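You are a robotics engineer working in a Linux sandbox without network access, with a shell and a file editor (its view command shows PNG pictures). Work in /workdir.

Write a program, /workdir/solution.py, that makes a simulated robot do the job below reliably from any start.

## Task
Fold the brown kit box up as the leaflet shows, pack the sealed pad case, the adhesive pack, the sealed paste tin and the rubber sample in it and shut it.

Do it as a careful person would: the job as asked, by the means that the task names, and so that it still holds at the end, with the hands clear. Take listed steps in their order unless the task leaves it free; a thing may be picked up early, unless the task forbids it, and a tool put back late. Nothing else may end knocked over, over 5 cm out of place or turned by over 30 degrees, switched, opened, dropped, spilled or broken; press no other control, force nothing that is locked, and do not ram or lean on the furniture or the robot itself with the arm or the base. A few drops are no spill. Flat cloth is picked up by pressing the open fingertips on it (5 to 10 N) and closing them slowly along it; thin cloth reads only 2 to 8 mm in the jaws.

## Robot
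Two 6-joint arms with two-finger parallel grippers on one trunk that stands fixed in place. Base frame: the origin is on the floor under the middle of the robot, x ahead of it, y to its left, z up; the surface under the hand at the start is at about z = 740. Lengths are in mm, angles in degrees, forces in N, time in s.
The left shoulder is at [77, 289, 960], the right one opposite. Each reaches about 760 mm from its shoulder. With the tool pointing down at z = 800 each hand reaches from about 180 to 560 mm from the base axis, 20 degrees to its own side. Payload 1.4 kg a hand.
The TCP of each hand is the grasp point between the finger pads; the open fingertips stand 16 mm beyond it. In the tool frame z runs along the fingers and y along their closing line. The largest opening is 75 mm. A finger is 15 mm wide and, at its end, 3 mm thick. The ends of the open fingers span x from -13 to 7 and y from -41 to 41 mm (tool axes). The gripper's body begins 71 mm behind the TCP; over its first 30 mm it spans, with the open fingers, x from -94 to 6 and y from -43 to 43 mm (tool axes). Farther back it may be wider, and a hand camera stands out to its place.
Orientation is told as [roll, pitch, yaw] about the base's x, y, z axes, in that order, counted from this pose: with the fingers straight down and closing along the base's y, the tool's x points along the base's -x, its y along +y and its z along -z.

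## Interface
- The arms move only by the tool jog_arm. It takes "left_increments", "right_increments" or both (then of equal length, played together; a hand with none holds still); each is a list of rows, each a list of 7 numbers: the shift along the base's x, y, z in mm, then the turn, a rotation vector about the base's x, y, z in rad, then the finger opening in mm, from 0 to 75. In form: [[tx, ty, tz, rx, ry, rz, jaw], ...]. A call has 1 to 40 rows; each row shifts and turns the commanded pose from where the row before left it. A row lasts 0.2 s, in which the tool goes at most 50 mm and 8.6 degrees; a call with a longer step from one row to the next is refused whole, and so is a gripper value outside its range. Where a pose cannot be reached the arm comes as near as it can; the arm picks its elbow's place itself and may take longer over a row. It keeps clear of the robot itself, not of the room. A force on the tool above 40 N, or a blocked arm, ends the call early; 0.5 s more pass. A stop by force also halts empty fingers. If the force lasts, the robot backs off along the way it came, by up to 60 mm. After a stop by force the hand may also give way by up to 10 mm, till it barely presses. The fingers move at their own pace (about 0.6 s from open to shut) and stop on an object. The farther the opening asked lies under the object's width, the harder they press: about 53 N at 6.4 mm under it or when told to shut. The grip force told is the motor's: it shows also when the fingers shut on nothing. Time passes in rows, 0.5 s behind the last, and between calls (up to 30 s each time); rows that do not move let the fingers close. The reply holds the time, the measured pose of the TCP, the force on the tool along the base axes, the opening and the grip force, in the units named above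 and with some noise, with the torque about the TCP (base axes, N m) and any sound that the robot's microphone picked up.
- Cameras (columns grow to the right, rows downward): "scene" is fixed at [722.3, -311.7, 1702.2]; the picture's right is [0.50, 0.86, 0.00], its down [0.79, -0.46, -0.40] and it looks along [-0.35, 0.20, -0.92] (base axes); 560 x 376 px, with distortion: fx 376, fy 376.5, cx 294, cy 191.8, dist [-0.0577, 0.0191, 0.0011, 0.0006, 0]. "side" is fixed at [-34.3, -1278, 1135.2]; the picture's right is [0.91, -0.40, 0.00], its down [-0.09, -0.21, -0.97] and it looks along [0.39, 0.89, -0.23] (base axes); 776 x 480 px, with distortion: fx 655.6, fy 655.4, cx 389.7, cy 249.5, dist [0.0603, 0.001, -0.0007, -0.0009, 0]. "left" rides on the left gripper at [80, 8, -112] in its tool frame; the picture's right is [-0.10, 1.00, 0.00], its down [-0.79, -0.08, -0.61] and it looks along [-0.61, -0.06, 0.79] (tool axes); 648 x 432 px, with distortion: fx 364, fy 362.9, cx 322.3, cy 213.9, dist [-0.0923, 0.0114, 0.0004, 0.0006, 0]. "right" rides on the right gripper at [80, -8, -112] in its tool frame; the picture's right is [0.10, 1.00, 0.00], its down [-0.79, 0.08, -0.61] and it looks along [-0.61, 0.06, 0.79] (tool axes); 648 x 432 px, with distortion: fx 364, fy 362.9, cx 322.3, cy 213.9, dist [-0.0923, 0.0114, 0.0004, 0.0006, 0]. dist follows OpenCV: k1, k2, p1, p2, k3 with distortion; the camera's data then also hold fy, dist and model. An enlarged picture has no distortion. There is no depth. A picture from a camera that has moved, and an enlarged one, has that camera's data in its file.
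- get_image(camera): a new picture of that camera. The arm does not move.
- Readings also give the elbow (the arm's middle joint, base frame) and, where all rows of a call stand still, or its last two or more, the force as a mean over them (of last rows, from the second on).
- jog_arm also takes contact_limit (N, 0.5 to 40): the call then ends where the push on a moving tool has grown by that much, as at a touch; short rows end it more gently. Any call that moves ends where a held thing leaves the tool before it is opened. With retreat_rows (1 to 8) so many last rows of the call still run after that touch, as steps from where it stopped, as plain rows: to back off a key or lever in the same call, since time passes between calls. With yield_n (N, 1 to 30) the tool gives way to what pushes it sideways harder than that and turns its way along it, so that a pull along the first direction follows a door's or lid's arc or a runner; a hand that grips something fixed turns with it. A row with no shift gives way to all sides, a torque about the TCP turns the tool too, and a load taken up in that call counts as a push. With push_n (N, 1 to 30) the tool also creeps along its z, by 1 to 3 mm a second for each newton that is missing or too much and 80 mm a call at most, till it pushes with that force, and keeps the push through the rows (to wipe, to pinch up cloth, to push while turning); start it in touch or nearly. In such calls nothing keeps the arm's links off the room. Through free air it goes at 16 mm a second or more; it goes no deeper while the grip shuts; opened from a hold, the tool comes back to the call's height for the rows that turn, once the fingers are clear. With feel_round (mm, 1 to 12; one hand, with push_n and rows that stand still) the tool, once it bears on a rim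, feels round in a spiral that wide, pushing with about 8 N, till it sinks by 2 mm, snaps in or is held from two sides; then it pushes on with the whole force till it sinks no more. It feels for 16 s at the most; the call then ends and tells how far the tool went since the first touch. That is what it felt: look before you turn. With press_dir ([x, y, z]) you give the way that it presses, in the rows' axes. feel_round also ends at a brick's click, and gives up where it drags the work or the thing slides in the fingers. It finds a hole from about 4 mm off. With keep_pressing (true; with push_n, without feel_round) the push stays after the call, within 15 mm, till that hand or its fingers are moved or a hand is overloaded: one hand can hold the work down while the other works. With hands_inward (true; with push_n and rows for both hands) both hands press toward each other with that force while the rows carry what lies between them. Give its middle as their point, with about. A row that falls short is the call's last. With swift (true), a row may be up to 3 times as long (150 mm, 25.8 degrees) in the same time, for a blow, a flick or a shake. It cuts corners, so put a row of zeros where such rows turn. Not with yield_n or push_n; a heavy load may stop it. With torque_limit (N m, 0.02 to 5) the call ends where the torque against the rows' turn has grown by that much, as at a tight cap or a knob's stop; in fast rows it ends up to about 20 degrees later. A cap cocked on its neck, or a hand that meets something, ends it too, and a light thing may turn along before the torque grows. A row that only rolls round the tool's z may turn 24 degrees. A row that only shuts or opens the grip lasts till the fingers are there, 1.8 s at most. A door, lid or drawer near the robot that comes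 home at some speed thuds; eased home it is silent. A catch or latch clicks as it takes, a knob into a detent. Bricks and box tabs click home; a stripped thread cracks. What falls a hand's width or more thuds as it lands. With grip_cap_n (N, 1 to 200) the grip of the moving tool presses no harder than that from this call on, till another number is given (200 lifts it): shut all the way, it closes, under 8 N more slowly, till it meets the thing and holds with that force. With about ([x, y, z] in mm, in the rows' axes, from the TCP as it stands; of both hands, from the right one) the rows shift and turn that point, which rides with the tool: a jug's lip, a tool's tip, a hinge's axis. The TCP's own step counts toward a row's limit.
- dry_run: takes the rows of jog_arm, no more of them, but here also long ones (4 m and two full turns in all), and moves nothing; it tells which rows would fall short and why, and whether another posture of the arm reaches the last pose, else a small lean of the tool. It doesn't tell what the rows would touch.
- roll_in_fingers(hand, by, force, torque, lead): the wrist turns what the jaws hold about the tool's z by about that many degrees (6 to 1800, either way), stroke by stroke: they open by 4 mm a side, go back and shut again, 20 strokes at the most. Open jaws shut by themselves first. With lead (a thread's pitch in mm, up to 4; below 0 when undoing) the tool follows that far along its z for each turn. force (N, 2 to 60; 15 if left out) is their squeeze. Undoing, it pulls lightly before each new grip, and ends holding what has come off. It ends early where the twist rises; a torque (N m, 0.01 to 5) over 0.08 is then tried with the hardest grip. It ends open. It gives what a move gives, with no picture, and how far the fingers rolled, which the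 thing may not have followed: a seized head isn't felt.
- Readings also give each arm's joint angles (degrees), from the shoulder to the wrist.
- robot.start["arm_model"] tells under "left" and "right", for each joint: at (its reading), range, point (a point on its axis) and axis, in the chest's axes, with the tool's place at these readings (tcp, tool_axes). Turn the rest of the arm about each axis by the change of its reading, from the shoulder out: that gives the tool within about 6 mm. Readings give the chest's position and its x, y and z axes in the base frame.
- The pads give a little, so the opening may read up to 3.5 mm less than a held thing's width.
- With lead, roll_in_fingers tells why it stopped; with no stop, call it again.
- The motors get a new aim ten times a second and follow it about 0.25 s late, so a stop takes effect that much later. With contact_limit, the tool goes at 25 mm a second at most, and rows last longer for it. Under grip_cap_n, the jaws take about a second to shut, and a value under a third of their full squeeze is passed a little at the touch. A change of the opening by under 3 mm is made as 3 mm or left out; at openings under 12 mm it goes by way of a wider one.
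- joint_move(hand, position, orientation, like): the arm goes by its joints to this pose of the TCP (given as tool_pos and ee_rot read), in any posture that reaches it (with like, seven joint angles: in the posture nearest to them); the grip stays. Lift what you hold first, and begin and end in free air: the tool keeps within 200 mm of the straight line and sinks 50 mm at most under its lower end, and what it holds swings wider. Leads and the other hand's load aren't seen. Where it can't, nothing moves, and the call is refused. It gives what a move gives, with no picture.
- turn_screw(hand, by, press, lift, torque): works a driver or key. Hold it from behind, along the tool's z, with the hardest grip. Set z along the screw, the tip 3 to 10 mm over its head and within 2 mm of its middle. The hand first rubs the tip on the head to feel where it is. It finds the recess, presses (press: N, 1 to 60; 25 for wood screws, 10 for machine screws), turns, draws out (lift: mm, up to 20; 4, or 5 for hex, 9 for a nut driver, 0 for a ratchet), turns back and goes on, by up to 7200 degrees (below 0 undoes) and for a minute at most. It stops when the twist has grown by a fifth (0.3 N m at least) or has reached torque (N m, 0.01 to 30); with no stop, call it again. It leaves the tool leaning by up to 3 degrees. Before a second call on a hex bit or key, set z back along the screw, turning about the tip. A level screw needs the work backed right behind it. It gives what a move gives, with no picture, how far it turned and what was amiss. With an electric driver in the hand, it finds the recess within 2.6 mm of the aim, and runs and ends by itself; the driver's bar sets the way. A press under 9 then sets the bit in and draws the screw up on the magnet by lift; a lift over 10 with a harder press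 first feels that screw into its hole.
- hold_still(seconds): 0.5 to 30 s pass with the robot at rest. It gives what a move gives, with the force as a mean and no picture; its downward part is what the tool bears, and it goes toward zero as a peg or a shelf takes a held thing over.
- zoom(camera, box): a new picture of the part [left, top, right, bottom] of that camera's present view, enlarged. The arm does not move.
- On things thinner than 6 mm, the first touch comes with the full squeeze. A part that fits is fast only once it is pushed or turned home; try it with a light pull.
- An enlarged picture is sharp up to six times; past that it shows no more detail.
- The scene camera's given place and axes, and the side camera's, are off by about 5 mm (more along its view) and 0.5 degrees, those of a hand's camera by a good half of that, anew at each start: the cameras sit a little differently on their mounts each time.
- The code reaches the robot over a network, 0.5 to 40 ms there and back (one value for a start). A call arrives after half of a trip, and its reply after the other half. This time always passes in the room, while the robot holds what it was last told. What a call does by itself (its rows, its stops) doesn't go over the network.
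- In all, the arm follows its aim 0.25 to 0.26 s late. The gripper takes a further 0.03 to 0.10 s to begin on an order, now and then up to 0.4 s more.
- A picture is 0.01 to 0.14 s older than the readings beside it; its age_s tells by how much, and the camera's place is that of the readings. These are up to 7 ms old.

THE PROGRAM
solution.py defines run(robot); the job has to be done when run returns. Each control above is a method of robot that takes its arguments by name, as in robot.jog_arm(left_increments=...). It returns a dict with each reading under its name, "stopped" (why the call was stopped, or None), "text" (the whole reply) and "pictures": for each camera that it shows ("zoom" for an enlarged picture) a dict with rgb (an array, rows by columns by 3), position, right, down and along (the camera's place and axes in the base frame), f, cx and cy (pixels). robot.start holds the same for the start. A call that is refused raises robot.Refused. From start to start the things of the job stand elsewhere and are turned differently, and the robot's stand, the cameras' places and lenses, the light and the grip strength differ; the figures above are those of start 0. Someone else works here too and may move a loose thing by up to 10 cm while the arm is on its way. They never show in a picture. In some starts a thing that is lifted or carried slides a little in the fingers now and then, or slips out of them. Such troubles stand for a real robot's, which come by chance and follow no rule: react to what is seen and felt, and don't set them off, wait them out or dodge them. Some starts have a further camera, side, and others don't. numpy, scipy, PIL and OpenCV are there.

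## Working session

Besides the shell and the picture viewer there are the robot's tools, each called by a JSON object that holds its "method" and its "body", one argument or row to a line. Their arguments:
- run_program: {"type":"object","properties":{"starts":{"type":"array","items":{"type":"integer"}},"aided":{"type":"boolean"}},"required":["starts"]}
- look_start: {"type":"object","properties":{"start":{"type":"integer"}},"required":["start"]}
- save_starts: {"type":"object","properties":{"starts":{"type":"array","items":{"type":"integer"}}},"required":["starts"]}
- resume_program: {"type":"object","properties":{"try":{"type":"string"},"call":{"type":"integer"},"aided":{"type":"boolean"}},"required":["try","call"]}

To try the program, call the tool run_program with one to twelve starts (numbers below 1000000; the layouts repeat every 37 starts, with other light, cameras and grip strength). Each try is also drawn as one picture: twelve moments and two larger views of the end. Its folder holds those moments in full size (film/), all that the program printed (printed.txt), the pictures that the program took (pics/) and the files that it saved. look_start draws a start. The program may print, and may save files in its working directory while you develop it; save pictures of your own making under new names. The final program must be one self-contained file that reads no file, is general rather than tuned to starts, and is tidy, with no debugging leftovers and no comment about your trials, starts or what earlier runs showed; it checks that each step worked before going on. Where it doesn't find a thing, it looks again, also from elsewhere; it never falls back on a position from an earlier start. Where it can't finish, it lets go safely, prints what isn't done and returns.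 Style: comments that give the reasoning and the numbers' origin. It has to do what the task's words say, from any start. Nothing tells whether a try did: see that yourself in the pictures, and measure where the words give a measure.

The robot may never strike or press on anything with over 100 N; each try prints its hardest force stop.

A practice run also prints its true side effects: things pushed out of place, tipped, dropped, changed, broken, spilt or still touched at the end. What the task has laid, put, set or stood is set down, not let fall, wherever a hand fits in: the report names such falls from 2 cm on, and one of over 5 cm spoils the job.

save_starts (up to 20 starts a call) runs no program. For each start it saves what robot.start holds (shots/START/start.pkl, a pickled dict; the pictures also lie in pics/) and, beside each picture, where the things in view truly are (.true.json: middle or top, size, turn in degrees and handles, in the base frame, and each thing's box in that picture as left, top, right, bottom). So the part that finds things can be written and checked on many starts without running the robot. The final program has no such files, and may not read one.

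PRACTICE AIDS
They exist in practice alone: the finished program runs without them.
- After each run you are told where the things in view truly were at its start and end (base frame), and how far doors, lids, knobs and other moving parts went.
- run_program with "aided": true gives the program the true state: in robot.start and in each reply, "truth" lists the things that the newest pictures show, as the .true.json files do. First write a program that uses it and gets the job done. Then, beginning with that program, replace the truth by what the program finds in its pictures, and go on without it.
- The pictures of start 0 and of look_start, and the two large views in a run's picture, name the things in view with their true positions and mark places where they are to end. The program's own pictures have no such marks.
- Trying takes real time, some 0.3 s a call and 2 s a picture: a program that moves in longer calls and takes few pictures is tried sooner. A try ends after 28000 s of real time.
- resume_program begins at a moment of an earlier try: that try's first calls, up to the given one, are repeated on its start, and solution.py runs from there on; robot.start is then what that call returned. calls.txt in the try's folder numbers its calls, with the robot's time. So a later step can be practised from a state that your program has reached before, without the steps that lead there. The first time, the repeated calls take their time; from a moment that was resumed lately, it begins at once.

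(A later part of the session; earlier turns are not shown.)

```bash
cd /workdir; cat src/4a_see.py src/4b_things.py
```

```text
# ---------------------------------------------------------------- seeing the box

# A hand camera's place (from the tip) and axes in the tool frame, from the task's figures.
MOUNT = {'left': (np.array([80, 8, -128.]), turn(np.degrees([-.4964, -.5474, 1.6015]))),
         'right': (np.array([80, -8, -128.]), turn(np.degrees([-.5333, -.4837, 1.4155])))}
CARD_TAN = .42    # card is this much redder than the grey bench, as log(R/B), under any colour cast


class Picture:
    """A picture without its distortion. `links` are the arm's angles if the camera rides on one."""

    def __init__(self, camera, data):
        self.camera, self.links = camera, None
        self.position = np.array(data['position'], float)
        self.axes = Rotation.from_matrix(np.stack([data['right'], data['down'], data['along']], 1)).as_matrix()
        self.f, self.centre = .94 * data['f'], np.array([data['cx'], data['cy']])
        lens, ideal = (np.array([[fx, 0, data['cx']], [0, fy, data['cy']], [0, 0, 1.]])
                       for fx, fy in ((data['f'], data.get('fy', data['f'])), (self.f, self.f)))
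        height, width = data['rgb'].shape[:2]
        x, y = cv2.initUndistortRectifyMap(lens, np.array(data.get('dist', [0.] * 5), float), None, ideal,
                                           (width, height), cv2.CV_32FC1)
        rgb = cv2.remap(data['rgb'].astype(np.float32), x, y, cv2.INTER_LINEAR, borderMode=cv2.BORDER_REPLICATE)
        self.logs = np.log(cv2.GaussianBlur(rgb, (0, 0), .8) + 12)
        self.tan, self.light = self.logs[..., 0] - self.logs[..., 2], self.logs.mean(-1)
        self.free = ((x > 1) & (y > 1) & (x < width - 2) & (y < height - 2)).astype(np.float32)

    def pixels(self, points, eye, axes):
        seen = (points - eye) @ axes
        return (self.f * seen[..., :2] / np.maximum(seen[..., 2:], 1) + self.centre).clip(-9e3, 9e3).astype(np.float32)

    def hide(self, balls, radii, eye, axes):
        """Blanks out what these balls cover."""
        depth = (balls - eye) @ axes[:, 2]
        for pixel, radius, z, reach in zip(self.pixels(balls, eye, axes), radii, depth, norm(balls - eye)):
            if z > radius + 12 and reach < 1.7 * z:
                cv2.circle(self.free, tuple(int(c) for c in pixel), int(self.f * radius * reach / z ** 2), 0, -1)


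def sample(image, pixels):
    return cv2.remap(image, pixels[..., 0], pixels[..., 1], cv2.INTER_LINEAR)


def make_marks():
    """Points every 6 mm along the panels' outlines: their panel, place and outward normal when flat."""
    marks = []
    for index, panel in enumerate(PANELS.values()):
        for a, b in zip(panel.outline, np.roll(panel.outline, -1, 0)):
            count = int(norm(b - a) / 6)
            normal = np.array([b[1] - a[1], a[0] - b[0]]) / norm(b - a)
            marks += [(index, *(a + (b - a) * (i + .5) / count), 0, *normal, 0) for i in range(count)]
    marks = np.array(marks)
    return marks[:, 0].astype(int), marks[:, 1:4], marks[:, 4:]


def carries(hinge, name):
    return name is not None and (name == hinge or carries(hinge, PANELS[name].parent))


MARK_PANEL, MARK_PLACE, MARK_NORMAL = make_marks()
CARRIES = np.array([[carries(hinge, name) for hinge in HINGES] for name in PANELS])
Edges = namedtuple('Edges', 'panel point across wide outline slope')


def visible_edges(box, eye):
    """The card's edges as seen from `eye`. `across` leads off the panel in the picture. An `outline` edge
    has the bench behind it, a `wide` one more than a slit of it; the others have more card behind them.
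    `slope` is the shift along `across` for a shift or turn of the camera and a turn of each crease."""
    R, t = (np.array(part) for part in zip(*box.frames().values()))
    k, flat_eye = MARK_PANEL, np.einsum('pi,pij->pj', eye - t, R)
    upper = (flat_eye[k, 2] > CARD / 2) != (dot(flat_eye[k] - MARK_PLACE, MARK_NORMAL) > 0)
    flat = MARK_PLACE + CARD * upper[:, None] * UP
    across = cross(cross(UP, MARK_NORMAL), flat - flat_eye[k])
    across *= (np.sign(dot(across, 4 * MARK_NORMAL + (upper[:, None] - .5) * CARD * UP)) / norm(across))[:, None]
    ray, across = np.einsum('nij,nj->ni', R[k], flat - flat_eye[k]), np.einsum('nij,nj->ni', R[k], across)

    # How far behind the edge the line of sight meets each other panel: at the edge and 2.5 and 7 mm beside it.
    rays = ray + np.array([0, 2.5, 7])[:, None, None] * across
    behind = np.full((len(R), 3, len(k)), np.inf)
    for j, (normal, offset) in enumerate(BOUNDS.values()):
        way = rays @ R[j]
        reach = (CARD / 2 - flat_eye[j, 2]) / (way[..., 2] + 1e-9)
        met = ((flat_eye[j, :2] + reach[..., None] * way[..., :2]) @ normal.T < offset).all(-1) & (reach > 0) & (k != j)
        behind[j] = np.where(met, (reach - 1) * norm(ray), np.inf)
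    at, near, far = behind.min(0)
    angled = np.abs(dot(R[k, :, 2], R[behind[:, 1].argmin(0), :, 2])) < cos(30)
    keep = (at > -4) & (near > -6) & ((near > 12) | angled)

    k, ray, across = k[keep], ray[keep], across[keep]
    parents = [list(PANELS).index(PANELS[name].parent) for name in HINGES]
    pivots = np.array([R[j] @ PANELS[name].pivot + t[j] for j, name in zip(parents, HINGES)])
    axes = np.array([R[j] @ PANELS[name].axis for j, name in zip(parents, HINGES)])
    folding = (cross(eye + ray, across) @ axes.T - across @ cross(axes, pivots).T) * CARRIES[k]
    slope = np.c_[-across, np.radians(-cross(ray, across)), np.radians(folding)]
    return Edges(k, eye + ray, across, np.isinf(np.minimum(near, far))[keep], np.isinf(near)[keep], slope)


def edge_noise(pixel_mm, wide, outline):
    """Where card lies behind card, either side of the 3 mm cut face may be taken for the edge."""
    return .5 * pixel_mm + np.where(wide, .4, np.where(outline, .9, 1.5))


Fit = namedtuple('Fit', 'score change information share found sought')


def fit_edges(picture, eye, axes, angles, spread, change):
    """Moves the camera (relative to the box) and the creases until the model's edges lie on the picture's.
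    `spread` is the covariance of that change. The search across each edge narrows step by step."""
    prior, steps, search = np.linalg.inv(spread), np.linspace(-1, 1, 33), spread
    for shrink in .6 * .3 ** np.arange(6):
        here, turned = eye + change[:3], turn(change[3:6]) @ axes
        edges = visible_edges(Box([0, 0, 0], dict(zip(HINGES, angles + change[6:]))), here)
        pixel_mm = (edges.point - here) @ turned[:, 2] / picture.f
        doubt = np.sqrt(dot(edges.slope @ search, edges.slope))
        reach = np.minimum(2 * doubt + 2 + 1.5 * pixel_mm, 45)
        use = (sample(picture.free, picture.pixels(edges.point[None], here, turned))[0] > .99) & (pixel_mm > .05)
        use &= edges.wide | (reach < np.where(edges.outline, 4, 14))
        if use.sum() < 15:
            return Fit(-np.inf, change, 0 * prior, 0., *np.zeros((2, len(PANELS))))
        panel, point, across, wide, outline, slope = (part[use] for part in edges)
        pixel_mm, doubt, reach = pixel_mm[use], doubt[use], reach[use]
        offsets, half = reach[:, None] * steps, np.maximum(1.5 * pixel_mm, reach / 16)[:, None]
        on, off = (picture.pixels(point[:, None] + (offsets + s * half)[..., None] * across[:, None], here, turned)
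                   for s in (-1, 1))
        # Card against the bench shows in the colour, card against card only in the brightness.
        strength = np.where(outline[:, None], (sample(picture.tan, on) - sample(picture.tan, off)) / .3,
                            np.abs(sample(picture.light, on) - sample(picture.light, off)) / .14)
        strength *= np.minimum(sample(picture.free, on), sample(picture.free, off)) > .99
        best = (np.sqrt(strength.clip(0)) * (1 - .25 * steps ** 2)).argmax(1)
        rows = np.arange(len(best))
        offset, clear = offsets[rows, best], strength[rows, best] > .3
        noise = edge_noise(pixel_mm, wide, outline)
        move = np.zeros(len(change))
        for scale in (.7, .4, .25, .15):
            miss = (offset - slope @ move) / np.maximum(1.5 * noise, scale * doubt)
            weight = clear / (1 + miss ** 2) ** 2 / (noise ** 2 + (.1 * doubt) ** 2) / 6    # neighbours err alike
            information = slope.T @ (slope * weight[:, None])
            move = np.linalg.solve(information + prior, slope.T @ (weight * offset) - prior @ change)
        change = change + move
        search = np.linalg.inv(information + prior) + .3 * shrink * spread
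    found = clear & (np.abs(offset - slope @ move) < 1.8 * noise)
    score = ((found - .5) * np.where(wide, 1, .5)).sum() - change @ prior @ change / 2
    counts = (np.bincount(panel, which, len(PANELS)) for which in (found, np.ones(len(panel))))
    return Fit(score, change, information, found[wide].sum() / max(wide.sum(), 20), *counts)


class Belief:
    """One Kalman filter for both arms' calibration, the scene camera's, the box's place and its creases."""

    PART = {'left': np.arange(18), 'right': np.arange(18, 36), 'scene': np.arange(36, 42),
            'pose': np.arange(42, 45), 'angles': np.arange(45, 45 + len(HINGES))}
    NOISE = np.r_[np.full(3, .7), np.full(3, .12), np.full(len(HINGES), .2)]    # what no calibration explains

    def __init__(self):
        spread = np.r_[CAL_SPREAD, CAL_SPREAD, 6, 6, 6, .5, .5, .5, np.zeros(3 + len(HINGES))]
        self.x, self.P = np.zeros(len(spread)), np.diag(spread ** 2)
        self.x[self.PART['pose']] = 420, -160, 0    # only the middle of the first search
        self.random = np.random.default_rng(0)

    def box(self):
        return Box(self.x[self.PART['pose']], dict(zip(HINGES, self.x[self.PART['angles']])))

    def creases(self, name):
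        return self.PART['angles'][[HINGES.index(crease) for crease in shared(name)]]

    def doubt(self, name):
        return np.sqrt(self.P[np.ix_(self.creases(name), self.creases(name))].sum())

    def loosen(self, part, spread):
        self.P[self.PART[part], self.PART[part]] += np.square(spread)

    def moved(self, mm, pose=None):
        """The box was handled, and may lie that far from where it was or from `pose`."""
        self.loosen('pose', [mm, mm, mm / 3])
        if pose is not None:
            self.x[self.PART['pose']] = pose

    def folded(self, name, angle, spread):
        i = self.creases(name)
        self.P[i], self.P[:, i] = 0, 0
        self.x[i], self.P[np.ix_(i, i)] = angle / len(i), (spread / len(i)) ** 2

    def camera(self, picture, x=None):
        cal = (self.x if x is None else x)[self.PART[picture.camera]]
        if picture.links is None:
            return picture.position + cal[:3], turn(cal[3:]) @ picture.axes
        p, R = true_pose(picture.camera, picture.links, cal)
        place, axes = MOUNT[picture.camera]
        return p + R @ (place + cal[6:9]), R @ turn(cal[9:12]) @ axes

    def update(self, picture, tries=6):
        """Fits the box in a picture from several first guesses. Returns the fit if it is good enough to use."""
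        def relative(x):
            (eye, axes), box = self.camera(picture, x), Box(x[self.PART['pose']])
            return box.local(eye) + TABLE * UP, box.axes.T @ axes

        eye, axes = relative(self.x)

        def change_for(x):
            p, R = relative(x)
            return np.r_[p - eye, turn_of(R @ axes.T), (x - self.x)[self.PART['angles']]]

        def linear(x):
            H, at = np.zeros((len(self.NOISE), len(x))), change_for(x)
            H[6:, self.PART['angles']] = np.eye(len(HINGES))
            for i in np.r_[self.PART[picture.camera], self.PART['pose']]:
                H[:, i] = (change_for(x + .01 * np.eye(len(x))[i]) - at) / .01
            spread = H @ self.P @ H.T + np.diag(self.NOISE ** 2)
            return at, H, spread, self.P @ H.T @ np.linalg.inv(spread)

        if picture.links is not None:
            self.loosen(picture.camera, .025 * CAL_SPREAD)    # the errors change with the posture
        at, H, spread, gain = linear(self.x)
        draws = self.random.multivariate_normal(at, spread, 4 * tries) * 1.2
        fits = []
        for draw in np.r_[[at], np.stack([draws, -draws], 1).reshape(-1, len(at))]:
            fits.append(fit_edges(picture, eye, axes, self.x[self.PART['angles']], spread, draw))
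            fit = max(fits, key=lambda one: one.score)
            if len(fits) >= tries and fit.share > .75:
                break
        if fit.share < .6:
            return None
        x = self.x + gain @ fit.change
        at, H, spread, gain = linear(x)
        self.x = self.x + gain @ (fit.change - at + H @ (x - self.x))
        self.P = self.P - gain @ (spread - np.linalg.inv(np.linalg.inv(spread) + fit.information)) @ gain.T
        self.P = (self.P + self.P.T) / 2
        return fit

    def doubt_after(self, hand, key):
        """How unsure (mm and degrees) the box's place and creases would still be after a look from there."""
        eye, axes = key.p + key.R @ MOUNT[hand][0], key.R @ MOUNT[hand][1]
        edges = visible_edges(self.box(), eye)
        x, y, z = ((edges.point - eye) @ axes).T
        x, y = np.abs(x) / np.maximum(z, 1), y / np.maximum(z, 1)
        # The open fingers fill the lower part of the picture, but for a strip between them.
        free = (x < .85) & (y > -.55) & ((y < -.17 + .7 * np.maximum(x - .35, 0)) | ((x < .17) & (y < .2)))
        if (free & edges.wide).sum() < 35:
            return np.inf
        weight = free * np.where(edges.wide, 1, .3) / edge_noise(z / 340, edges.wide, edges.outline) ** 2 / 6
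        place, _, yaw = np.diag(self.P)[self.PART['pose']]
        prior = np.r_[place + 4, place + 4, 4, .1, .1, yaw + .1, np.diag(self.P)[self.PART['angles']] + .04]
        after = np.diag(np.linalg.inv(np.diag(1 / prior) + edges.slope.T @ (edges.slope * weight[:, None])))
        return np.sqrt(after[:2].sum() / 2 + after[6:].sum())

    def search(self, pictures, reach, swing):
        """Tries the box everywhere within `reach` mm and `swing` degrees: card is wanted just inside its
        outline and none just outside."""
        box, views = self.box(), []
        for picture in pictures:
            eye, axes = self.camera(picture)
            edges = visible_edges(box, eye)
            point, across = edges.point[edges.wide][::4], edges.across[edges.wide][::4]
            points = box.local(np.concatenate([point - 14 * across, point - 35 * across, point + 14 * across]))
            bright = (picture.light > np.log(80)) & (picture.free > 0)
            grey = np.percentile(picture.tan[bright], 25) if bright.any() else 0.
            card = np.abs(picture.tan - grey - CARD_TAN) < .2
            evidence = cv2.GaussianBlur((2. * card - 1).astype(np.float32) * picture.free, (0, 0), picture.f / 90)
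            views.append((picture, eye, axes, evidence, points, np.repeat([.5, .5, -1], len(point))))
        pose = box.pose
        for mm, degrees, count in ((reach, swing, 29), (24, 6, 9)):
            line = np.linspace(-mm, mm, count)
            places = np.array([(pose[0] + x, pose[1] + y, TABLE) for x in line for y in line])
            yaws = pose[2] + np.linspace(-degrees, degrees, count)
            scores = np.array([sum(sample(evidence, picture.pixels(places[:, None] + points @ turn(yaw * UP).T, eye, axes))
                                   @ signs for picture, eye, axes, evidence, points, signs in views) for yaw in yaws])
            i, j = np.unravel_index(scores.argmax(), scores.shape)
            pose = np.array([*places[j, :2], yaws[i]])
        self.moved(14, pose)


# ---------------------------------------------------------------- seeing the things and the bench

# Sizes as measured in pictures. A hue is the direction of (log R/G, log G/B) from the bench's grey,
# and `tint` about half its length; the card lies at 45 degrees, between the tin and the pack.
Kind = namedtuple('Kind', 'size round hue leeway tint')
KINDS = {'pad case': Kind((62, 46, 18), False, 223, 25, .13), 'adhesive pack': Kind((75, 32, 20), False, 82, 20, .3),
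         'paste tin': Kind((46, 46, 19), True, 2, 20, .22), 'rubber sample': Kind((40, 40, 18), True, 145, 25, .19)}
COMPASS = np.stack([cos(np.arange(0, 360, 15)), sin(np.arange(0, 360, 15))], 1)


class Thing:
    def __init__(self, name, pose, foot=TABLE):
        self.name, self.pose, self.size = name, np.array(pose, float), np.array(KINDS[name].size, float)
        self.middle = np.array([*pose[:2], foot + self.size[2] / 2])
        self.axes = turn(pose[2] * UP)

    def rim(self, level=0.):
        """Points round its side: at the top for level 1, at the foot for -1."""
        rim = COMPASS if KINDS[self.name].round else COMPASS / np.abs(COMPASS).max(1, keepdims=True)
        return self.middle + np.c_[rim, np.full(len(rim), level)] * self.size / 2 @ self.axes.T

    def distance(self, points):
        local = (points - self.middle) @ self.axes
        out = np.abs(local) - self.size / 2
        if KINDS[self.name].round:
            out = np.stack([norm(local[..., :2]) - self.size[0] / 2, out[..., 2]], -1)
        return norm(np.maximum(out, 0)) + np.minimum(out.max(-1), 0)


def patches(picture, name):
    """The outlines of the patches that have this thing's colour."""
    kind, colour = KINDS[name], -np.diff(picture.logs)
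    grey = (norm(colour) < .15) & (picture.light > np.log(60)) & (picture.free > 0)
    colour = colour - (np.median(colour[grey], 0) if grey.any() else 0)
    like = (np.abs(wrap(atan(colour[..., 1], colour[..., 0]) - kind.hue)) < kind.leeway) & (norm(colour) > kind.tint)
    like = cv2.morphologyEx((like & (picture.free > 0)).astype(np.uint8), cv2.MORPH_CLOSE, np.ones((5, 5)))
    outlines = cv2.findContours(like, cv2.RETR_EXTERNAL, cv2.CHAIN_APPROX_SIMPLE)[0]
    return [outline[:, 0].astype(float) for outline in outlines if cv2.contourArea(outline) > 25]


def on_level(picture, pixel, eye, axes, z):
    ray = axes @ [*((pixel - picture.centre) / picture.f), 1]
    return eye + ray * (z - eye[2]) / min(ray[2], -.05)


def find_thing(picture, eye, axes, name, foot=TABLE):
    """Fits the thing's shape to each patch by how far both reach in 24 directions. Other things of its
    colour, and the thing itself when it is partly hidden, don't fit."""
    best = 1, None
    for outline in patches(picture, name):
        reach = (outline @ COMPASS.T).max(0) + .5
        middle = on_level(picture, (outline.min(0) + outline.max(0)) / 2, eye, axes, foot + 10)
        pixel_mm = (middle - eye) @ axes[:, 2] / picture.f
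        if not 30 < np.ptp(outline, axis=0).max() * pixel_mm < 120 or np.abs(middle[:2] - [430, 0]).max() > 480:
            continue

        def misses(pose):
            thing = Thing(name, pose, foot)
            seen = (np.r_[thing.rim(1), thing.rim(-1)] - eye) @ axes
            miss = ((picture.f * seen[:, :2] / seen[:, 2:] + picture.centre) @ COMPASS.T).max(0) - reach
            return miss - np.clip(miss.mean(), -1, 1)    # blur swells or shrinks a patch by a pixel

        for yaw in [0] if KINDS[name].round else [0, 45, 90, 135]:
            fit = least_squares(misses, [*middle[:2], yaw], diff_step=1e-4, max_nfev=15)
            miss = np.sqrt(np.mean(fit.fun ** 2)) / (.8 + 1 / pixel_mm)
            if miss < best[0]:
                best = miss, Thing(name, fit.x, foot)
    return best[1]


def find_step(views, box, image, xs, ys):
    """The steps in `image` along lines across the bench, as the median over each line, where neither
    card nor arms cover it."""
    points = np.stack(np.broadcast_arrays(xs[:, None], ys, TABLE), -1)
    bare = np.min(list(box.distances(points).values()), 0) > 12
    steps = []
    for picture, eye, axes in views:
        before, behind = (picture.pixels(points + dx * EX, eye, axes) for dx in (-5, 5))
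        seen = bare & (np.minimum(sample(picture.free, before), sample(picture.free, behind)) > .99)
        steps.append(np.where(seen, sample(image(picture), behind) - sample(image(picture), before), np.nan))
    steps = [line[~np.isnan(line)] for line in np.concatenate(steps, 1)]
    return np.array([np.median(line) if len(line) > 10 else 0. for line in steps])


def find_bench(views, box):
    """The bench's edge shows as a step in brightness, and the leaflet's foot, 347 mm behind it, as one
    in colour. Both run across in front of the robot."""
    x, y = box.pose[:2]
    xs = np.arange(x - 215, x - 90, 2)
    edge = np.abs(find_step(views, box, lambda picture: picture.light, xs, np.arange(y - 330, y + 300, 6)))
    foot = find_step(views, box, lambda picture: picture.tan, xs + 347, np.arange(y - 130, y + 130, 4))
    edge = xs[(np.sqrt(edge) + 2 * np.sqrt(foot.clip(0))).argmax()]
    return Bench(edge, edge + 347, y - 350)
```

```bash
cd /workdir; cat src/5_ctl.py src/6_job.py
```

```text
# ---------------------------------------------------------------- driving the arms

class Arm:
    """Aims the joints beyond their goal by just what friction and the wanted force take away."""

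    def __init__(self, hand, reply):
        self.hand = hand
        self.cal = np.zeros(18)
        self.jaw = 75.
        self.read(reply)
        self.restart()

    def read(self, reply):
        self.R = Rotation.from_euler('xyz', reply[self.hand + '_ee_rot'], degrees=True).as_matrix() @ DOWN
        self.p = np.array(reply[self.hand + '_tool_pos']) + self.R @ TIP
        self.q = ik(self.hand, self.p, self.R)[0]
        self.gap = reply[self.hand + '_finger_gap']
        self.grip = reply[self.hand + '_grip_force']

    def restart(self):
        """After a stop the robot's command is where the hand stands."""
        self.sent = self.p, self.R
        self.aim, self.goal, self.drag, self.wrench = self.q, self.q, np.zeros(6), np.zeros(6)

    def links(self):
        return self.q + sag(self.hand, self.q) + play(self.aim - self.q)

    def pose(self):
        return true_pose(self.hand, self.links(), self.cal)

    def key(self):
        return Key(*true_pose(self.hand, self.goal + sag(self.hand, self.goal), self.cal), self.jaw, self.wrench)

    def placed(self, points):
        foot = shoulder(self.hand) - 40 * UP
        return foot + (points - foot) @ turn(self.cal[15:]).T + self.cal[12:15]

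    def shape(self, key=None):
        """The arm's balls and the guard's, as it stands or at a key."""
        q, aim, jaw = self.goal, self.aim, self.jaw
        if key is not None:
            q, jaw = link_angles(self.hand, key.p, key.R, self.cal)[0], key.jaw
            aim = q + give(self.hand, q + self.cal[:6], key.wrench)
        jaw = np.array([jaw])
        return (self.placed(arm_balls(self.hand, (q + self.cal[:6])[None], jaw)[0][0]),
                guard_balls(*arm_balls(self.hand, aim[None], jaw))[0])

    def rows_to(self, aim, jaw):
        p, R = fk(self.hand, aim)[:2]
        shift = (p - R @ TIP) - (self.sent[0] - self.sent[1] @ TIP)
        spin = turn_of(R @ self.sent[1].T)
        count = int(max(norm(shift) / 49, norm(spin) / 8.5)) + 1
        self.sent, self.aim, self.jaw = (p, R), aim, float(jaw)
        return [[*(shift / count).tolist(), *np.radians(spin / count).tolist(), self.jaw]] * count

    def rows(self, links, jaws, wrenches):
        rows = []
        for q, extra, jaw in zip(links - sag(self.hand, links), give(self.hand, links + self.cal[:6], wrenches), jaws):
            self.drag = np.clip(self.drag + 8 * (q - self.goal), -DRAG_DOWN - LASH, DRAG_UP + LASH)
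            self.goal = q
            rows += self.rows_to(q + self.drag + extra, jaw)
        self.wrench = wrenches[-1]
        return rows

    def force(self):
        """The force that the tip exerts, from the joints' lag; friction makes it unsure by some 3 N."""
        weight = 1 / np.array([.45, 1.8, 1.3, .14, .14, .14]) * STIFF
        per_newton = give(self.hand, np.tile(self.q, (3, 1)), np.eye(6)[:3])
        return np.linalg.lstsq((per_newton * weight).T, (self.aim - self.q) * weight, rcond=None)[0]


PARK = {hand: Key(np.array([270, 350. * SIDE[hand], 930]), tool(0), 75) for hand in HANDS}


class Stopped(Trouble):
    """The robot ended a move early."""


class Rig:
    def __init__(self, robot):
        self.robot = robot
        self.reply = robot.start
        self.arms = {hand: Arm(hand, robot.start) for hand in HANDS}
        self.room = Room(self.arms)
        self.belief = Belief()
        self.clicks = 0

    def take(self, reply):
        self.reply = reply
        for arm in self.arms.values():
            arm.read(reply)
        for name, value in reply.items():
            if name != 'text' and isinstance(value, str) and 'click' in value:
                self.clicks += 1

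    def send(self, hand, rows, rest=0, **settings):
        arm = self.arms[hand]
        rows = rows + [[0.] * 6 + [arm.jaw]] * rest
        for i in range(0, len(rows), 40):
            self.take(self.robot.jog_arm(**{hand + '_increments': rows[i:i + 40]}, **settings))
            short = [f'{name}: {value}' for name, value in self.reply.items() if 'reach' in name]
            if self.reply['stopped'] or short:
                arm.jaw = rows[i:i + 40][-1][6]
                arm.restart()
                raise Stopped(f"{hand} hand: {self.reply['stopped'] or short[0]}")

    def move(self, hand, keys, step=12., rest=0, **settings):
        """Straight through the keys, `step` mm a row."""
        arm = self.arms[hand]
        path = between([arm.key(), *keys], step, min(6., step / 2), 4)
        links = link_angles(hand, path.p, path.R, arm.cal)[0]
        self.send(hand, arm.rows(links, path.jaw, path.wrench), rest, **settings)

    def wait(self, seconds):
        self.take(self.robot.hold_still(seconds=seconds))

    def settle(self, hand, tolerance=.8):
        """Nudges the joints that friction has left short of their goal."""
        arm = self.arms[hand]
        for _ in range(4):
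            if norm(arm.pose()[0] - arm.key().p) < tolerance:
                return
            lag = arm.aim - arm.q
            error = arm.goal - arm.q - play(lag)
            drag = np.where(error > 0, DRAG_UP, -DRAG_DOWN)
            # A joint that already pulls the right way needs only the rest added; any other has to
            # cross its friction first.
            aim = np.where(lag * np.sign(error) > .6 * np.abs(drag), arm.aim + error, arm.goal + .85 * drag)
            aim = np.where(np.abs(error) > .06, aim, arm.aim)
            arm.drag = aim - arm.goal
            self.send(hand, arm.rows_to(aim, arm.jaw), 1)

    def route(self, hand, key):
        """A way through free air: up as far as needed, across by the joints, and down."""
        arm, best = self.arms[hand], (-np.inf, None)
        ends = [arm.key(), key]
        first, last = arm.goal + sag(hand, arm.goal), link_angles(hand, key.p, key.R, arm.cal)[0]
        at_ends = np.array([first, last])
        at_ends = self.room.margin_of_joints(hand, at_ends, at_ends, Key(None, None, np.array([arm.jaw, key.jaw])))
        ways = product((0, 50, 120, 220), (0, 50, 120, 220), (0, 70), (0, 70))
        for *lifts, inward, ahead in sorted(ways, key=sum):
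            vias = []
            for end, lift in zip(ends, lifts):
                toward = (shoulder(hand) - end.p) * [1, 1, 0]
                p = end.p + lift * UP + (inward * toward / norm(toward) + ahead * EX) * min(lift / 120, 1)
                vias.append(link_angles(hand, p, end.R, arm.cal)[0].clip(Q_LOW + 6, Q_HIGH - 6) if lift else None)
            corners = [q for q in (first, *vias, last) if q is not None]
            links = []
            for a, b in zip(corners, corners[1:]):
                (p0, p1), (R0, R1) = fk(hand, np.array([a, b]))[:2]
                count = int(max(norm(p1 - p0) / 35, norm(turn_of(R1 @ R0.T)) / 7, np.abs(b - a).max() / 7)) + 1
                links += list(np.linspace(a, b, count + 1)[1:])
            links = np.array(links)
            jaws = np.interp(np.linspace(0, 1, len(links) + 1)[1:], [.3, .7], [arm.jaw, key.jaw])
            fine = np.concatenate([(links + np.r_[[first], links[:-1]]) / 2, links])
            margin = self.room.margin_of_joints(hand, fine, fine, Key(None, None, np.r_[jaws, jaws]), need=best[0])
            # The hand cuts corners at this speed, so 20 mm is wanted, but no more than the ends have.
            if margin > best[0] + .5:
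                best = margin, (links, jaws)
            if margin > min(20, at_ends - 1):
                break
        return best[0] - min(at_ends, 0), best[1]

    def travel(self, hand, key, rest=0):
        margin, (links, jaws) = self.route(hand, key)
        if margin < -3:
            raise Trouble(f'no free way for the {hand} hand')
        self.send(hand, self.arms[hand].rows(links, jaws, np.zeros((len(links), 6))), rest, grip_cap_n=200)

    def park(self, hand):
        if norm(self.arms[hand].key().p - PARK[hand].p) > 30:
            self.travel(hand, PARK[hand])

    def escape(self, hand, jaw=75):
        """After a move that went wrong: opens and draws back, from wherever the hand stands."""
        for _ in range(3):
            p, R = self.arms[hand].key()[:2]
            try:
                self.move(hand, [Key(p, R, jaw)], rest=2, grip_cap_n=200)
                self.move(hand, [Key(p + (TABLE + 95 - p[2]).clip(10) * (UP - R[:, 2]) / (1 - R[2, 2]), R, jaw)])
                return
            except Stopped:
                continue

    def picture(self, camera, data=None):
        """A new picture, with both arms blanked out of it."""
        picture = Picture(camera, data or self.robot.get_image(camera=camera)['pictures'][camera])
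        if camera in HANDS:    # the camera's place tells where the arm has come to rest
            arm, (place, axes) = self.arms[camera], MOUNT[camera]
            arm.R = picture.axes @ axes.T
            arm.p = picture.position - arm.R @ place
            arm.q = ik(camera, arm.p, arm.R)[0]
            picture.links = arm.links()
        eye, axes = self.belief.camera(picture)
        for hand, arm in self.arms.items():
            balls = arm.placed(arm_balls(hand, (arm.links() + arm.cal[:6])[None], np.array([arm.gap]))[0][0])
            picture.hide(balls, RADII + (4 if hand == camera else 8), eye, axes)
        return picture

    def believe(self):
        self.room.box = self.belief.box()
        for hand, arm in self.arms.items():
            arm.cal = self.belief.x[Belief.PART[hand]]

    def look(self, camera, picture=None):
        """Brings the belief up to date with a new picture. Returns the fit, or None if the box is not seen."""
        picture = picture or self.picture(camera)
        fit = self.belief.update(picture)
        if fit is None:    # someone may have moved the box
            belief, pictures = deepcopy(self.belief), [self.picture('scene'), picture]
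            belief.search(pictures, 140, 42)
            fit = [belief.update(one) for one in pictures][-1]
            if fit is not None:
                self.belief = belief
        self.believe()
        return fit


# ---------------------------------------------------------------- finding the blank

def view_key(room, hand, point, spin=0, tilt=0, side=0):
    """A pose over `point`, turned against the arm's plane as asked. If there is no room for that, the
    hand comes toward its shoulder and looks out from there."""
    toward = (shoulder(hand) - point) * [1, 1, 0]
    azimuth = atan(-toward[1], -toward[0])
    for share in np.arange(0, 1, .05):
        key = Key(point + toward * share / 2, tool(0, 40 * share, azimuth) @ DOWN @ tool(azimuth + spin, tilt, azimuth + side), 75)
        if room.margin(hand, [key]) > 10:
            return key
    return None


def inspect(rig, hand, *names, sure=2.):
    """Looks from where most is learnt, until these creases are known to `sure` degrees."""
    room, belief, arm = rig.room, rig.belief, rig.arms[hand]
    rig.believe()
    for _ in range(4):
        middle = np.mean([room.box.crease(name)[0] for name in names] or [room.box.origin], 0) * [1, 1, 0] + TABLE * UP
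        views = []
        for dx, dy, z, spin, tilt, side in belief.random.uniform([-120, -120, 75, -100, 0, 0], [80, 120, 190, 100, 40, 360], (90, 6)):
            p = middle + [dx, dy, z]
            key = Key(p, tool(atan(*(p - shoulder(hand))[1::-1]) + spin, tilt, side), 75)
            q, slack = link_angles(hand, key.p, key.R, arm.cal)
            if slack > 15 and (q > Q_LOW + 8).all() and (q < Q_HIGH - 8).all():
                views.append((belief.doubt_after(hand, key) + np.abs(q - arm.goal).max() / 120, key))
        for _, key in sorted(views, key=lambda view: view[0]):
            if room.margin(hand, [key], need=15) > 15 and rig.route(hand, key)[0] > 0:
                rig.travel(hand, key, 1)
                if rig.look(hand) and all(rig.belief.doubt(name) < sure for name in names):
                    return
                break
        belief = rig.belief
    raise Trouble(f'cannot make out the box ({", ".join(names)})')


def spot(rig, picture, names=KINDS):
    """Notes where the things in this picture lie, and returns their names."""
    found = {name: find_thing(picture, *rig.belief.camera(picture), name) for name in names}
    found = {name: thing for name, thing in found.items() if thing is not None}
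    rig.room.things.update(found)
    return set(found)


def survey(rig):
    """Finds the blank, and calibrates each arm on it: six views that turn every wrist joint both ways."""
    room, belief = rig.room, rig.belief
    pictures = [rig.picture(camera, rig.robot.start['pictures'][camera]) for camera in ('scene', 'right')]
    belief.search(pictures, 230, 56)
    for picture in pictures:
        belief.update(picture)
    rig.believe()
    room.bench = find_bench([(picture, *belief.camera(picture)) for picture in pictures], room.box)
    for hand in ('right', 'left'):
        rig.park(OTHER[hand])
        seen = 0
        for spin, tilt, side, v, z in ((0, 0, 0, 0, 150), (70, 20, 60, 20, 130), (30, 30, 0, -20, 120),
                                       (-30, 25, -70, 0, 130), (-75, 15, -40, 20, 110), (0, 20, 80, 30, 100)):
            key = view_key(room, hand, room.box.point(-50, v + 20 * SIDE[hand], z), spin, tilt, side)
            if key is not None:
                rig.travel(hand, key, 2)
                pictures.append(rig.picture(hand))
                seen += rig.look(hand, pictures[-1]) is not None
        if seen < 4:
            raise Trouble(f'the {hand} camera did not find the blank')
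    rig.travel('left', view_key(room, 'left', room.box.origin + [-60, 270, 200]), 1)
    close = spot(rig, rig.picture('left'))
    rig.park('left')
    pictures.append(rig.picture('scene'))
    rig.look('scene', pictures[-1])
    spot(rig, pictures[-1], set(KINDS) - close)
    room.bench = room.bench._replace(**dict(zip(('edge', 'back'), find_bench(
        [(picture, *rig.belief.camera(picture)) for picture in pictures], room.box))))
```

```bash
cd /workdir; cat src/7_pinch.py src/8_ears.py src/9_front.py
```

```text
# ---------------------------------------------------------------- folding with one hand
# A crease keeps about 0.56 of what it was bent beyond 11 degrees, and a few degrees more if it is held
# there. So each panel is lifted a little, then stood up, and then bent far past the upright.

DEPTH = {'near': 52.8, 'far': 52.8, 'near wing': 44.8, 'far wing': 44.8, 'flap': 45., 'inner': 50.4}
SPAN = {'near': (-60, 60), 'far': (-60, 60), 'flap': (-55, 55), 'inner': (-45, 45),
        'near wing': (-30, 30), 'far wing': (-30, 30)}
GOAL = {'near': 145, 'far': 145, 'near wing': 170, 'far wing': 170, 'flap': 178, 'inner': 128}
PRESS = 19.    # as much as the arm gives at full stretch without counting as blocked
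LEVEL = -3.    # this roll puts the outer fingertip on the bench while the inner one is on the card


def spring_back(angle):
    return .56 * max(angle - 11, 0)


def crease_moment(angle):
    """What a crease as long as a side wall's asks for: 3 N mm for each degree that it would spring back."""
    return 3 * (angle - spring_back(angle))


class Pinch:
    """A hand astride a crease. Places are (outward, up) from the crease. The inner fingertip,
    the anchor, pins the card; a roll of the hand lifts the outer one."""

    inset, press, clearance = 7., PRESS, 11.
    rolls = 40, 34, 28, 22

    def __init__(self, box, name, hand, along, flip, roll):
        origin, self.axis = box.crease(name)
        self.origin = (origin + along * self.axis) * [1, 1, 0] + (TABLE + CARD / 2) * UP
        self.out = cross(UP, self.axis)
        self.name, self.hand, self.flip, self.roll = name, hand, flip, roll
        self.depth, self.start = DEPTH[name], max(box.bend(name), 0)
        self.touch = name, PANELS[name].parent, 'floor', 'front', name + ' front ear', name + ' back ear'

    def span(self, roll, inset, angle):
        """The opening at which the outer finger just touches the panel."""
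        if angle - roll <= 90:
            return inset * cos(roll) + self.depth * cos(angle - roll) + CARD / 2 * (sin(angle - roll) - sin(roll))
        return (inset * sin(angle) + CARD / 2 * (1 - cos(angle))) / sin(angle - roll)

    def key(self, roll, anchor, gap, angle, press=0., moment=0., jaw=None):
        """`press` bears on the anchor, and `moment` turns about it as the fold does."""
        closing = cos(roll) * self.out + sin(roll) * UP
        y, z = self.flip * closing, sin(roll) * self.out - cos(roll) * UP
        p = self.origin + anchor[0] * self.out + anchor[1] * UP + gap / 2 * closing
        wrench = wrench_at(-press * UP, -gap / 2 * closing) + np.r_[0, 0, 0, moment * self.axis]
        return Key(p, np.stack([cross(y, z), y, z], 1), gap if jaw is None else jaw, wrench, shared(self.name, angle))

    def landing(self):
        """Hover, come close, touch and press. On a flat panel the outer fingertip takes a share of the
        push at first, so that it is sure to reach the bench."""
        wide = min(75, self.span(LEVEL, self.inset, self.start) + self.clearance)
        stages = ((25 + self.depth * sin(self.start), 0, 0), (4, 0, 0), (-2, 1, .5), (0, .6 * self.press, .3), (0, self.press, .12))
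        return [self.key(LEVEL, (-self.inset, CARD / 2 + height), wide, self.start, press, -share * press * wide * (self.start < 20))
                for height, press, share in stages]

    def leaving(self, roll, inset, angle):
        return [self.key(turned, (-inset, CARD / 2 + height), 75, angle, press)
                for turned, height, press in ((roll, 0, 3), (roll / 2, 8, 0), (0, 22 + self.depth * sin(angle), 0))]

    def keys(self):
        return self.landing() + self.folding()


class Lift(Pinch):
    """The pad catches a flat panel's cut edge by only a millimetre, and creeps off it within seconds.
    With the anchor right on the crease the opening stays the same, so the roll can be quick."""

    inset, squeeze = 3., 13

    def folding(self):
        gap = self.span(LEVEL, 0, self.start)
        return [self.key(roll, (0, CARD / 2), gap, self.start + roll - LEVEL, self.press - max(roll, 0) / 7,
                         2 * (roll - LEVEL) if roll > LEVEL else -.12 * self.press * gap, gap - 1.4)
                for roll in np.linspace(LEVEL, self.roll, 5)]

    def work(self, rig):
        arm, keys = rig.arms[self.hand], self.folding()
        arm.jaw = 0
        rig.move(self.hand, [keys[0]._replace(jaw=0)], 3, rest=5, grip_cap_n=self.squeeze)
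        arm.jaw = arm.gap - .8
        keys = [key._replace(jaw=arm.jaw) for key in keys]
        rig.belief.folded(self.name, max(self.start, 10), 7)
        rig.move(self.hand, keys[1:], 14, rest=2, grip_cap_n=200)
        rig.move(self.hand, keys[2:3], 10)
        rig.move(self.hand, self.leaving(self.roll / 2, 3, 18))


class Climb(Pinch):
    """Once the edge stands 10 mm high, it sticks on the outer pad as the fingers shut, and the inner
    fingertip slides up the panel's face: the panel ends upright between the pads. Rolled further, it
    bends with the bench holding the rest of the blank down. From there on the outer fingertip alone
    presses it down, as it no longer slips on that slope."""

    press = 10.
    rolls = 55, 50, 45, 40, 34

    def __init__(self, box, name, hand, along, flip, roll):
        super().__init__(box, name, hand, along, flip, min(roll, GOAL[name] - 90))
        self.goal = GOAL[name] if roll >= 40 else 90 + roll

    def landing(self):
        height = self.depth * sin(self.start) - 15
        if height < 5:
            return super().landing()
        return [self.key(0, (self.depth * cos(self.start) / 2 - 30, height + above), 60, self.start) for above in (40, 0, 0)]

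    def on_face(self, angle, radius, side):
        return np.array([cos(angle), sin(angle)]) * radius + side * CARD / 2 * np.array([sin(angle), -cos(angle)])

    def clamped(self, roll, radius, press):
        angle = 90 + roll
        return self.key(roll, self.on_face(angle, radius, -1), CARD, angle, press,
                        crease_moment(angle) * (press > 0) - press * radius * sin(roll), 0)

    def pressing(self, angle, radius, gap, share=1.):
        """The push slants inward as far as the bench's friction (0.3) allows."""
        tip = self.on_face(angle, radius, 1)
        roll = np.interp(angle, [90 + self.roll, 175], [self.roll, -4])
        down = share * crease_moment(angle) / (.3 * tip[1] - tip[0])
        key = self.key(roll, tip - gap * np.array([cos(roll), sin(roll)]), gap, angle, jaw=gap * (gap > CARD))
        return key._replace(wrench=wrench_at(-down * (UP + .3 * sin(angle) * self.out), self.flip * gap / 2 * key.R[:, 1]))

    def folding(self, radius=32.):
        keys = [self.clamped(roll, radius, 3) for roll in np.linspace(0, self.roll, 4)]
        if self.goal > 90 + self.roll:
            angles = np.linspace(90 + self.roll, self.goal, 6)
            keys += [self.pressing(angle, radius, gap) for angle, gap in zip(angles, (CARD, 8, 13, 17, 21, 21))]
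            keys.append(self.pressing(self.goal, radius, keys[-1].jaw, 1.5))
        return keys

    def work(self, rig):
        arm = rig.arms[self.hand]
        rig.belief.folded(self.name, (self.start + 45) / 2, 20)
        arm.jaw = 0
        if arm.wrench.any():
            rig.move(self.hand, [self.key(-2, (-1, CARD / 2), 24, self.start, self.press, jaw=0)], rest=2)
        else:
            rig.move(self.hand, [self.clamped(0, self.depth - 15, 0)], 4, rest=3)
        for _ in range(2):    # the edge has carried the hand up, and does so further as the push eases
            radius = (arm.pose()[0] - self.origin) @ UP
            rig.move(self.hand, [self.clamped(-2, radius, 3)], 8)
        if not 1 < arm.gap < 4:
            raise Stopped(f'the {self.name} panel was not caught')
        radius = (arm.pose()[0] - self.origin) @ UP
        keys, hoped = self.folding(radius), spring_back(self.goal) + 7
        rig.belief.folded(self.name, hoped - 20, 20)
        rig.move(self.hand, keys[:4], 8)
        if keys[4:]:
            rig.move(self.hand, keys[4:], 14)
        rig.wait(6)
        rig.belief.folded(self.name, hoped - 4, 10)
        upright = self.clamped(0, radius, 0)
        if keys[4:]:
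            back = [self.pressing(angle, radius, keys[-1].jaw, share) for angle, share in ((self.goal, .8), (90 + self.roll, .4))]
            rig.move(self.hand, back + [self.key(0, (-20, radius), 36, hoped)], 8)
        else:
            rig.move(self.hand, [upright], 10)
        rig.move(self.hand, [Key(upright.p + 8 * self.out, upright.R, 60)], 6, rest=1)
        rig.move(self.hand, [Key(upright.p + 8 * self.out + (75 - radius) * UP, upright.R, 60)])


def plan_pinch(room, box, floor, kind, name):
    def margin_of(grip, need):
        pinch = kind(box, name, *grip)
        return min(pinch.origin[0] - room.bench.edge - 6,
                   room.margin(pinch.hand, pinch.keys(), pinch.touch, need, box=box, other=room.parked(OTHER[pinch.hand])))

    grips = product(HANDS if name == 'inner' else ['right'], (0, *SPAN[name]), (1, -1), kind.rolls)
    return best([((kind.rolls[0] - grip[3]) / 3 + abs(grip[1]) / 50, grip) for grip in grips], margin_of, floor)


def arrive(rig, hand, key):
    """Goes to a pose over the work and looks from there, which takes out what is left of the arm's
    error. False if the box no longer lies where the move was planned for."""
    planned = rig.room.box
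    rig.park(OTHER[hand])
    rig.travel(hand, key, 1)
    return rig.look(hand) is not None and norm(rig.room.box.local(key.p) - planned.local(key.p)) < 15


def pinch(rig, kind, name, grip):
    hand = grip[0]
    if arrive(rig, hand, kind(rig.room.box, name, *grip).landing()[0]):
        action = kind(rig.room.box, name, *grip)
        try:
            rig.move(hand, action.landing()[1:2], rest=1)
            rig.settle(hand)
            rig.move(hand, action.landing()[2:], 4)
            action.work(rig)
        except Stopped as stop:
            print(stop)
            rig.escape(hand)
            rig.belief.moved(8)
        rig.belief.moved(6)
    inspect(rig, hand, name)


def wall_keys(box, name, along, flip, lean):
    """Over a standing wall, astride it, and shut on it. A wall that leans out is pulled upright."""
    origin, axis = box.crease(name)
    out = cross(UP, axis)
    R = turn(lean * out) @ np.stack([-flip * axis, flip * out, -UP], 1)
    p = origin + along * axis + 32 * UP
    return [Key(p + 12 * out + 45 * UP, R, 75), Key(p + 12 * out, R, 75), Key(p + 4 * out, R, 30), Key(p, R, 0)]


def plan_shift(room, goal):
    def margin_of(grip, need):
        touch = grip[0], grip[0] + ' front ear', grip[0] + ' back ear', 'top', 'inner'
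        return min(room.margin('right', wall_keys(box, *grip), touch, need, box=box, other=room.parked('left'))
                   for box in (room.box, Box(goal, room.box.angles)))

    walls = [name for name in ('near', 'far') if room.box.angles[name] > 50]
    return best([(abs(grip[1]) / 50 + abs(grip[3]) / 5, grip)
                 for grip in product(walls, (0, -50, 50), (1, -1), (0, 20, -20))], margin_of)[0]


def shift(rig, goal, grip):
    """Takes the box by a standing wall and slides it."""
    room, arm, planned = rig.room, rig.arms['right'], rig.room.box
    if arrive(rig, 'right', wall_keys(planned, *grip)[0]):
        keys = wall_keys(room.box, *grip)
        try:
            rig.move('right', keys[1:2])
            rig.move('right', keys[2:], 4, rest=3)
            if 1 < arm.gap < 5:
                keys = wall_keys(Box(goal, room.box.angles), *grip)
                rig.belief.moved(0, (goal + planned.pose) / 2)
                rig.move('right', keys[3:], 6, rest=1)
                rig.belief.moved(0, goal)
            rig.move('right', keys[1:2], 6, rest=1, grip_cap_n=200)
            rig.move('right', keys[:1])
        except Stopped as stop:
            print(stop)
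            rig.escape('right')
            rig.belief.moved(25)
        rig.belief.moved(8)
        rig.belief.folded(grip[0], planned.angles[grip[0]], 3)
    inspect(rig, 'right')


def make_room(rig, planner, *task, good=-1.):
    """A plan for the task. If there is no good one, the box is first slid to where there is."""
    room = rig.room
    for _ in range(3):
        plan, score = planner(room, room.box, -np.inf, *task)
        move, score = None, score + 3
        if plan is not None and score - 3 > good:
            break
        costs = [(norm((pose - room.box.pose) * [1, 1, 2]) / 50 + abs(pose[2]) / 6, pose) for pose in room.places()]
        for cost, pose in sorted(costs, key=lambda place: place[0]):
            there, gain = planner(room, Box(pose, room.box.angles), score + cost, *task)
            grip = there and plan_shift(room, pose)
            if grip:
                move, score = (pose, grip), gain - cost
        if move is None:
            break
        shift(rig, *move)
        good = -12
    else:
        plan = planner(room, room.box, -np.inf, *task)[0]
    if plan is None:
        raise Trouble(f'no room for the hands ({task[-1]})')
    return plan


def raise_panel(rig, name, enough):
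    """Pinches a panel, in whichever way its angle allows, until it stays at the angle wanted."""
    for _ in range(14):
        angle = rig.room.box.bend(name)
        if angle >= enough:
            return
        kind = Lift if angle < 12.5 else Climb
        pinch(rig, kind, name, make_room(rig, plan_pinch, kind, name))
    raise Trouble(f'the {name} panel does not stay up')


def raise_sides(rig):
    """The wall with more room comes first; the box can then be slid by it to make room for the other."""
    room = rig.room
    for name in sorted(('far', 'near'), key=lambda name: -min(plan_pinch(room, room.box, -99, kind, name)[1] for kind in (Lift, Climb))
                       - 4 * (name == 'far')):
        raise_panel(rig, name, 56)


# ---------------------------------------------------------------- the ears

EARS = [name for name in HINGES if name.endswith(' ear')]


def ear_keys(box, name, hand, flip, lead):
    """Over an ear, astride it, shut on it, turned round its crease to 150 degrees (it keeps about 82),
    and off it. The shutting fingers may already bend it by `lead`. The hand presses the side wall
    down along its whole length, so that the box does not turn along."""
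    wall, (s, t), start = PANELS[name].parent, np.sign(PANELS[name].pivot[:2]), box.angles[name]

    def place(lean, angle, height):
        R, origin = box.folded({wall: lean, name: angle}).frames()[name]
        return origin + R @ [s * (91.5 + height), t * (83.3 + 44 + 4 * flip), CARD / 2], R

    def key(angle, jaw, press=0.):
        p, R = place(89, angle, 29)
        x, z = flip * t * R[:, 1], -s * R[:, 0]
        return Key(p, np.stack([x, cross(z, x), z], 1), jaw, wrench_at(-press * UP, box.crease(wall)[0] - p), {name: angle})

    first, last = key(start + lead, 0), key(80, 40)
    astride = Key(place(box.angles[wall], start, 40)[0] * [1, 1, 0] + first.p[2] * UP, first.R, 50)
    return ([astride._replace(p=astride.p + 45 * UP), astride, first]
            + [key(angle, 0, EARP[0]) for angle in np.linspace(start + lead, 150, 8)]
            + [key(angle, 0, press) for angle, press in ((125, 7), (100, 5), (80, 0))] + [last, last._replace(p=last.p + 50 * UP)])


EARP = [10]


def plan_ear(room, box, floor, name):
    def margin_of(grip, need):
        return room.margin(grip[0], ear_keys(box, name, *grip), (name, PANELS[name].parent), need, room.parked(OTHER[grip[0]]), box)

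    return best([(grip[2] / 10 + (grip[0] == 'left'), grip) for grip in product(HANDS, (1, -1), (0, 15, 30))], margin_of, floor)


def fold_ear(rig, name, grip):
    hand, wall = grip[0], PANELS[name].parent
    if arrive(rig, hand, ear_keys(rig.room.box, name, *grip)[0]):
        keys = ear_keys(rig.room.box, name, *grip)
        try:
            rig.move(hand, keys[1:2])
            rig.move(hand, keys[2:3], 4, rest=3)
            if rig.arms[hand].gap < 1:
                raise Stopped(f'the {name} was not caught')
            rig.belief.folded(name, 80, 12)
            rig.move(hand, keys[3:11], 14)
            rig.wait(3)
            rig.move(hand, keys[11:14], 14)
            rig.move(hand, keys[14:15], rest=2)
            rig.move(hand, keys[15:])
        except Stopped as stop:
            print(stop)
            rig.escape(hand)
        rig.belief.moved(10)
        rig.belief.folded(wall, rig.room.box.angles[wall], 3)
    inspect(rig, hand, name, sure=3)


# ---------------------------------------------------------------- the front wall, with two hands

def hold_keys(box, hand, u, v, spin, tilt, side, force):
    """Shut fingers over a place on the flat card, on it, and pressing."""
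    p = box.point(u, v, CARD)
    azimuth = atan(*(p - shoulder(hand))[1::-1])
    R = tool(azimuth + spin, tilt, azimuth + side)
    return [Key(p + 75 * UP - 20 * R[:, 2], R, 0), Key(p + 6 * UP, R, 0), Key(p, R, 0, wrench_at(-force * UP))]


def plan_hold(room, box, floor, hand, places, force, work, touch):
    """The best way for `hand` to pin the card at one of the places while the other one goes through `work`."""
    def margin_of(hold, need):
        keys = hold_keys(box, *hold)
        margin = room.margin(hand, keys, ('floor', 'front', 'top', 'inner'), need, room.parked(OTHER[hand]), box)
        if margin < need:
            return margin
        return min(margin, room.margin(OTHER[hand], work, touch, need, room.arms[hand].shape(keys[-1]), box))

    return best([(rank / 2 + tilt / 20 + abs(side) / 60, (hand, *place, spin, tilt, side, force))
                 for rank, place in enumerate(places) for spin in (-70, 0, 70)
                 for tilt, side in ((0, 0), (20, 0), (20, -50), (20, 50), (38, 0), (38, -40), (38, 40))], margin_of, floor)


def hold(rig, plan):
    keys = hold_keys(rig.room.box, *plan)
    rig.travel(plan[0], keys[0])
    rig.move(plan[0], keys[1:2], rest=1)
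    rig.move(plan[0], keys[2:], 4)


def let_go(rig, plan):
    keys = hold_keys(rig.room.box, *plan)
    rig.move(plan[0], [rig.arms[plan[0]].key()._replace(wrench=np.zeros(6)), *keys[1::-1]])


def front_keys(box, along, flip, lean):
    """The inner fingertip pushes the standing inner wall just above its foot, which lifts the front wall
    with it. Then it slides on, presses the inner wall down into the box and squeezes it home against
    the outer finger."""
    u, v = box.axes[:, 0], box.axes[:, 1]
    keys, start = [], box.angles['inner']
    #        front top inner  spot  off  roll  gap   push (inward, down)
    for front, top, inner, spot, off, roll, gap, inward, down in (
            (0, 0, start, 70, 20, 42, 0, 0, 0), (0, 0, start, 10, 12, 42, 0, 0, 0), (0, 0, start + 5, 10, 2, 42, 0, 2, 0),
            (20, 0, 80, 11, 2, 40, 0, 3, 0), (45, 0, 82, 12, 2, 35, 0, 3.5, 1), (70, 0, 85, 14, 1, 30, 12, 3, 3),
            (86, 0, 95, 20, 0, 25, 30, 2, 5), (89, 15, 105, 28, 0, 18, 40, 0, 5), (89, 40, 105, 32, 0, 10, 34, 0, 4),
            (89, 65, 95, 34, 0, 4, 24, 0, 2), (89, 90, 90, 34, 0, 0, 10, 0, 2)):
        folds = {'front': front, 'top': top, 'inner': inner}
        R, t = box.folded(folds).frames()['inner']
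        tilt = turn(-roll * u) @ turn(lean * v)
        y, z = tilt @ v, -tilt @ UP
        p = t + R @ [along, 146.3 + spot, -off] + gap / 2 * y
        keys.append(Key(p, np.stack([flip * cross(y, z), flip * y, z], 1), gap, wrench_at(-inward * v - down * UP, -gap / 2 * y), folds))
    return keys + [keys[-1]._replace(jaw=0), keys[-1]._replace(jaw=40, wrench=np.zeros(6)),
                   Key(keys[-1].p + 65 * UP, keys[-1].R, 40, folds=keys[-1].folds)]


def plan_front(room, box, floor, name):
    touch = 'front', 'top', 'inner', 'near front ear', 'far front ear'

    def margin_of(grip, need):
        return room.margin('left', front_keys(box, *grip), touch, need, room.parked('right'), box)

    grip, score = best([(abs(grip[0]) / 20 + abs(grip[2]) / 8, grip) for grip in product((0, -30), (1, -1), (0, -15, -30))], margin_of, floor)
    if grip is None:
        return None, floor
    pin, other = plan_hold(room, box, floor, 'right', [(grip[0], 0), (grip[0], -25)], 14, front_keys(box, *grip), touch)
    return pin and (grip, pin), min(score, other)
```

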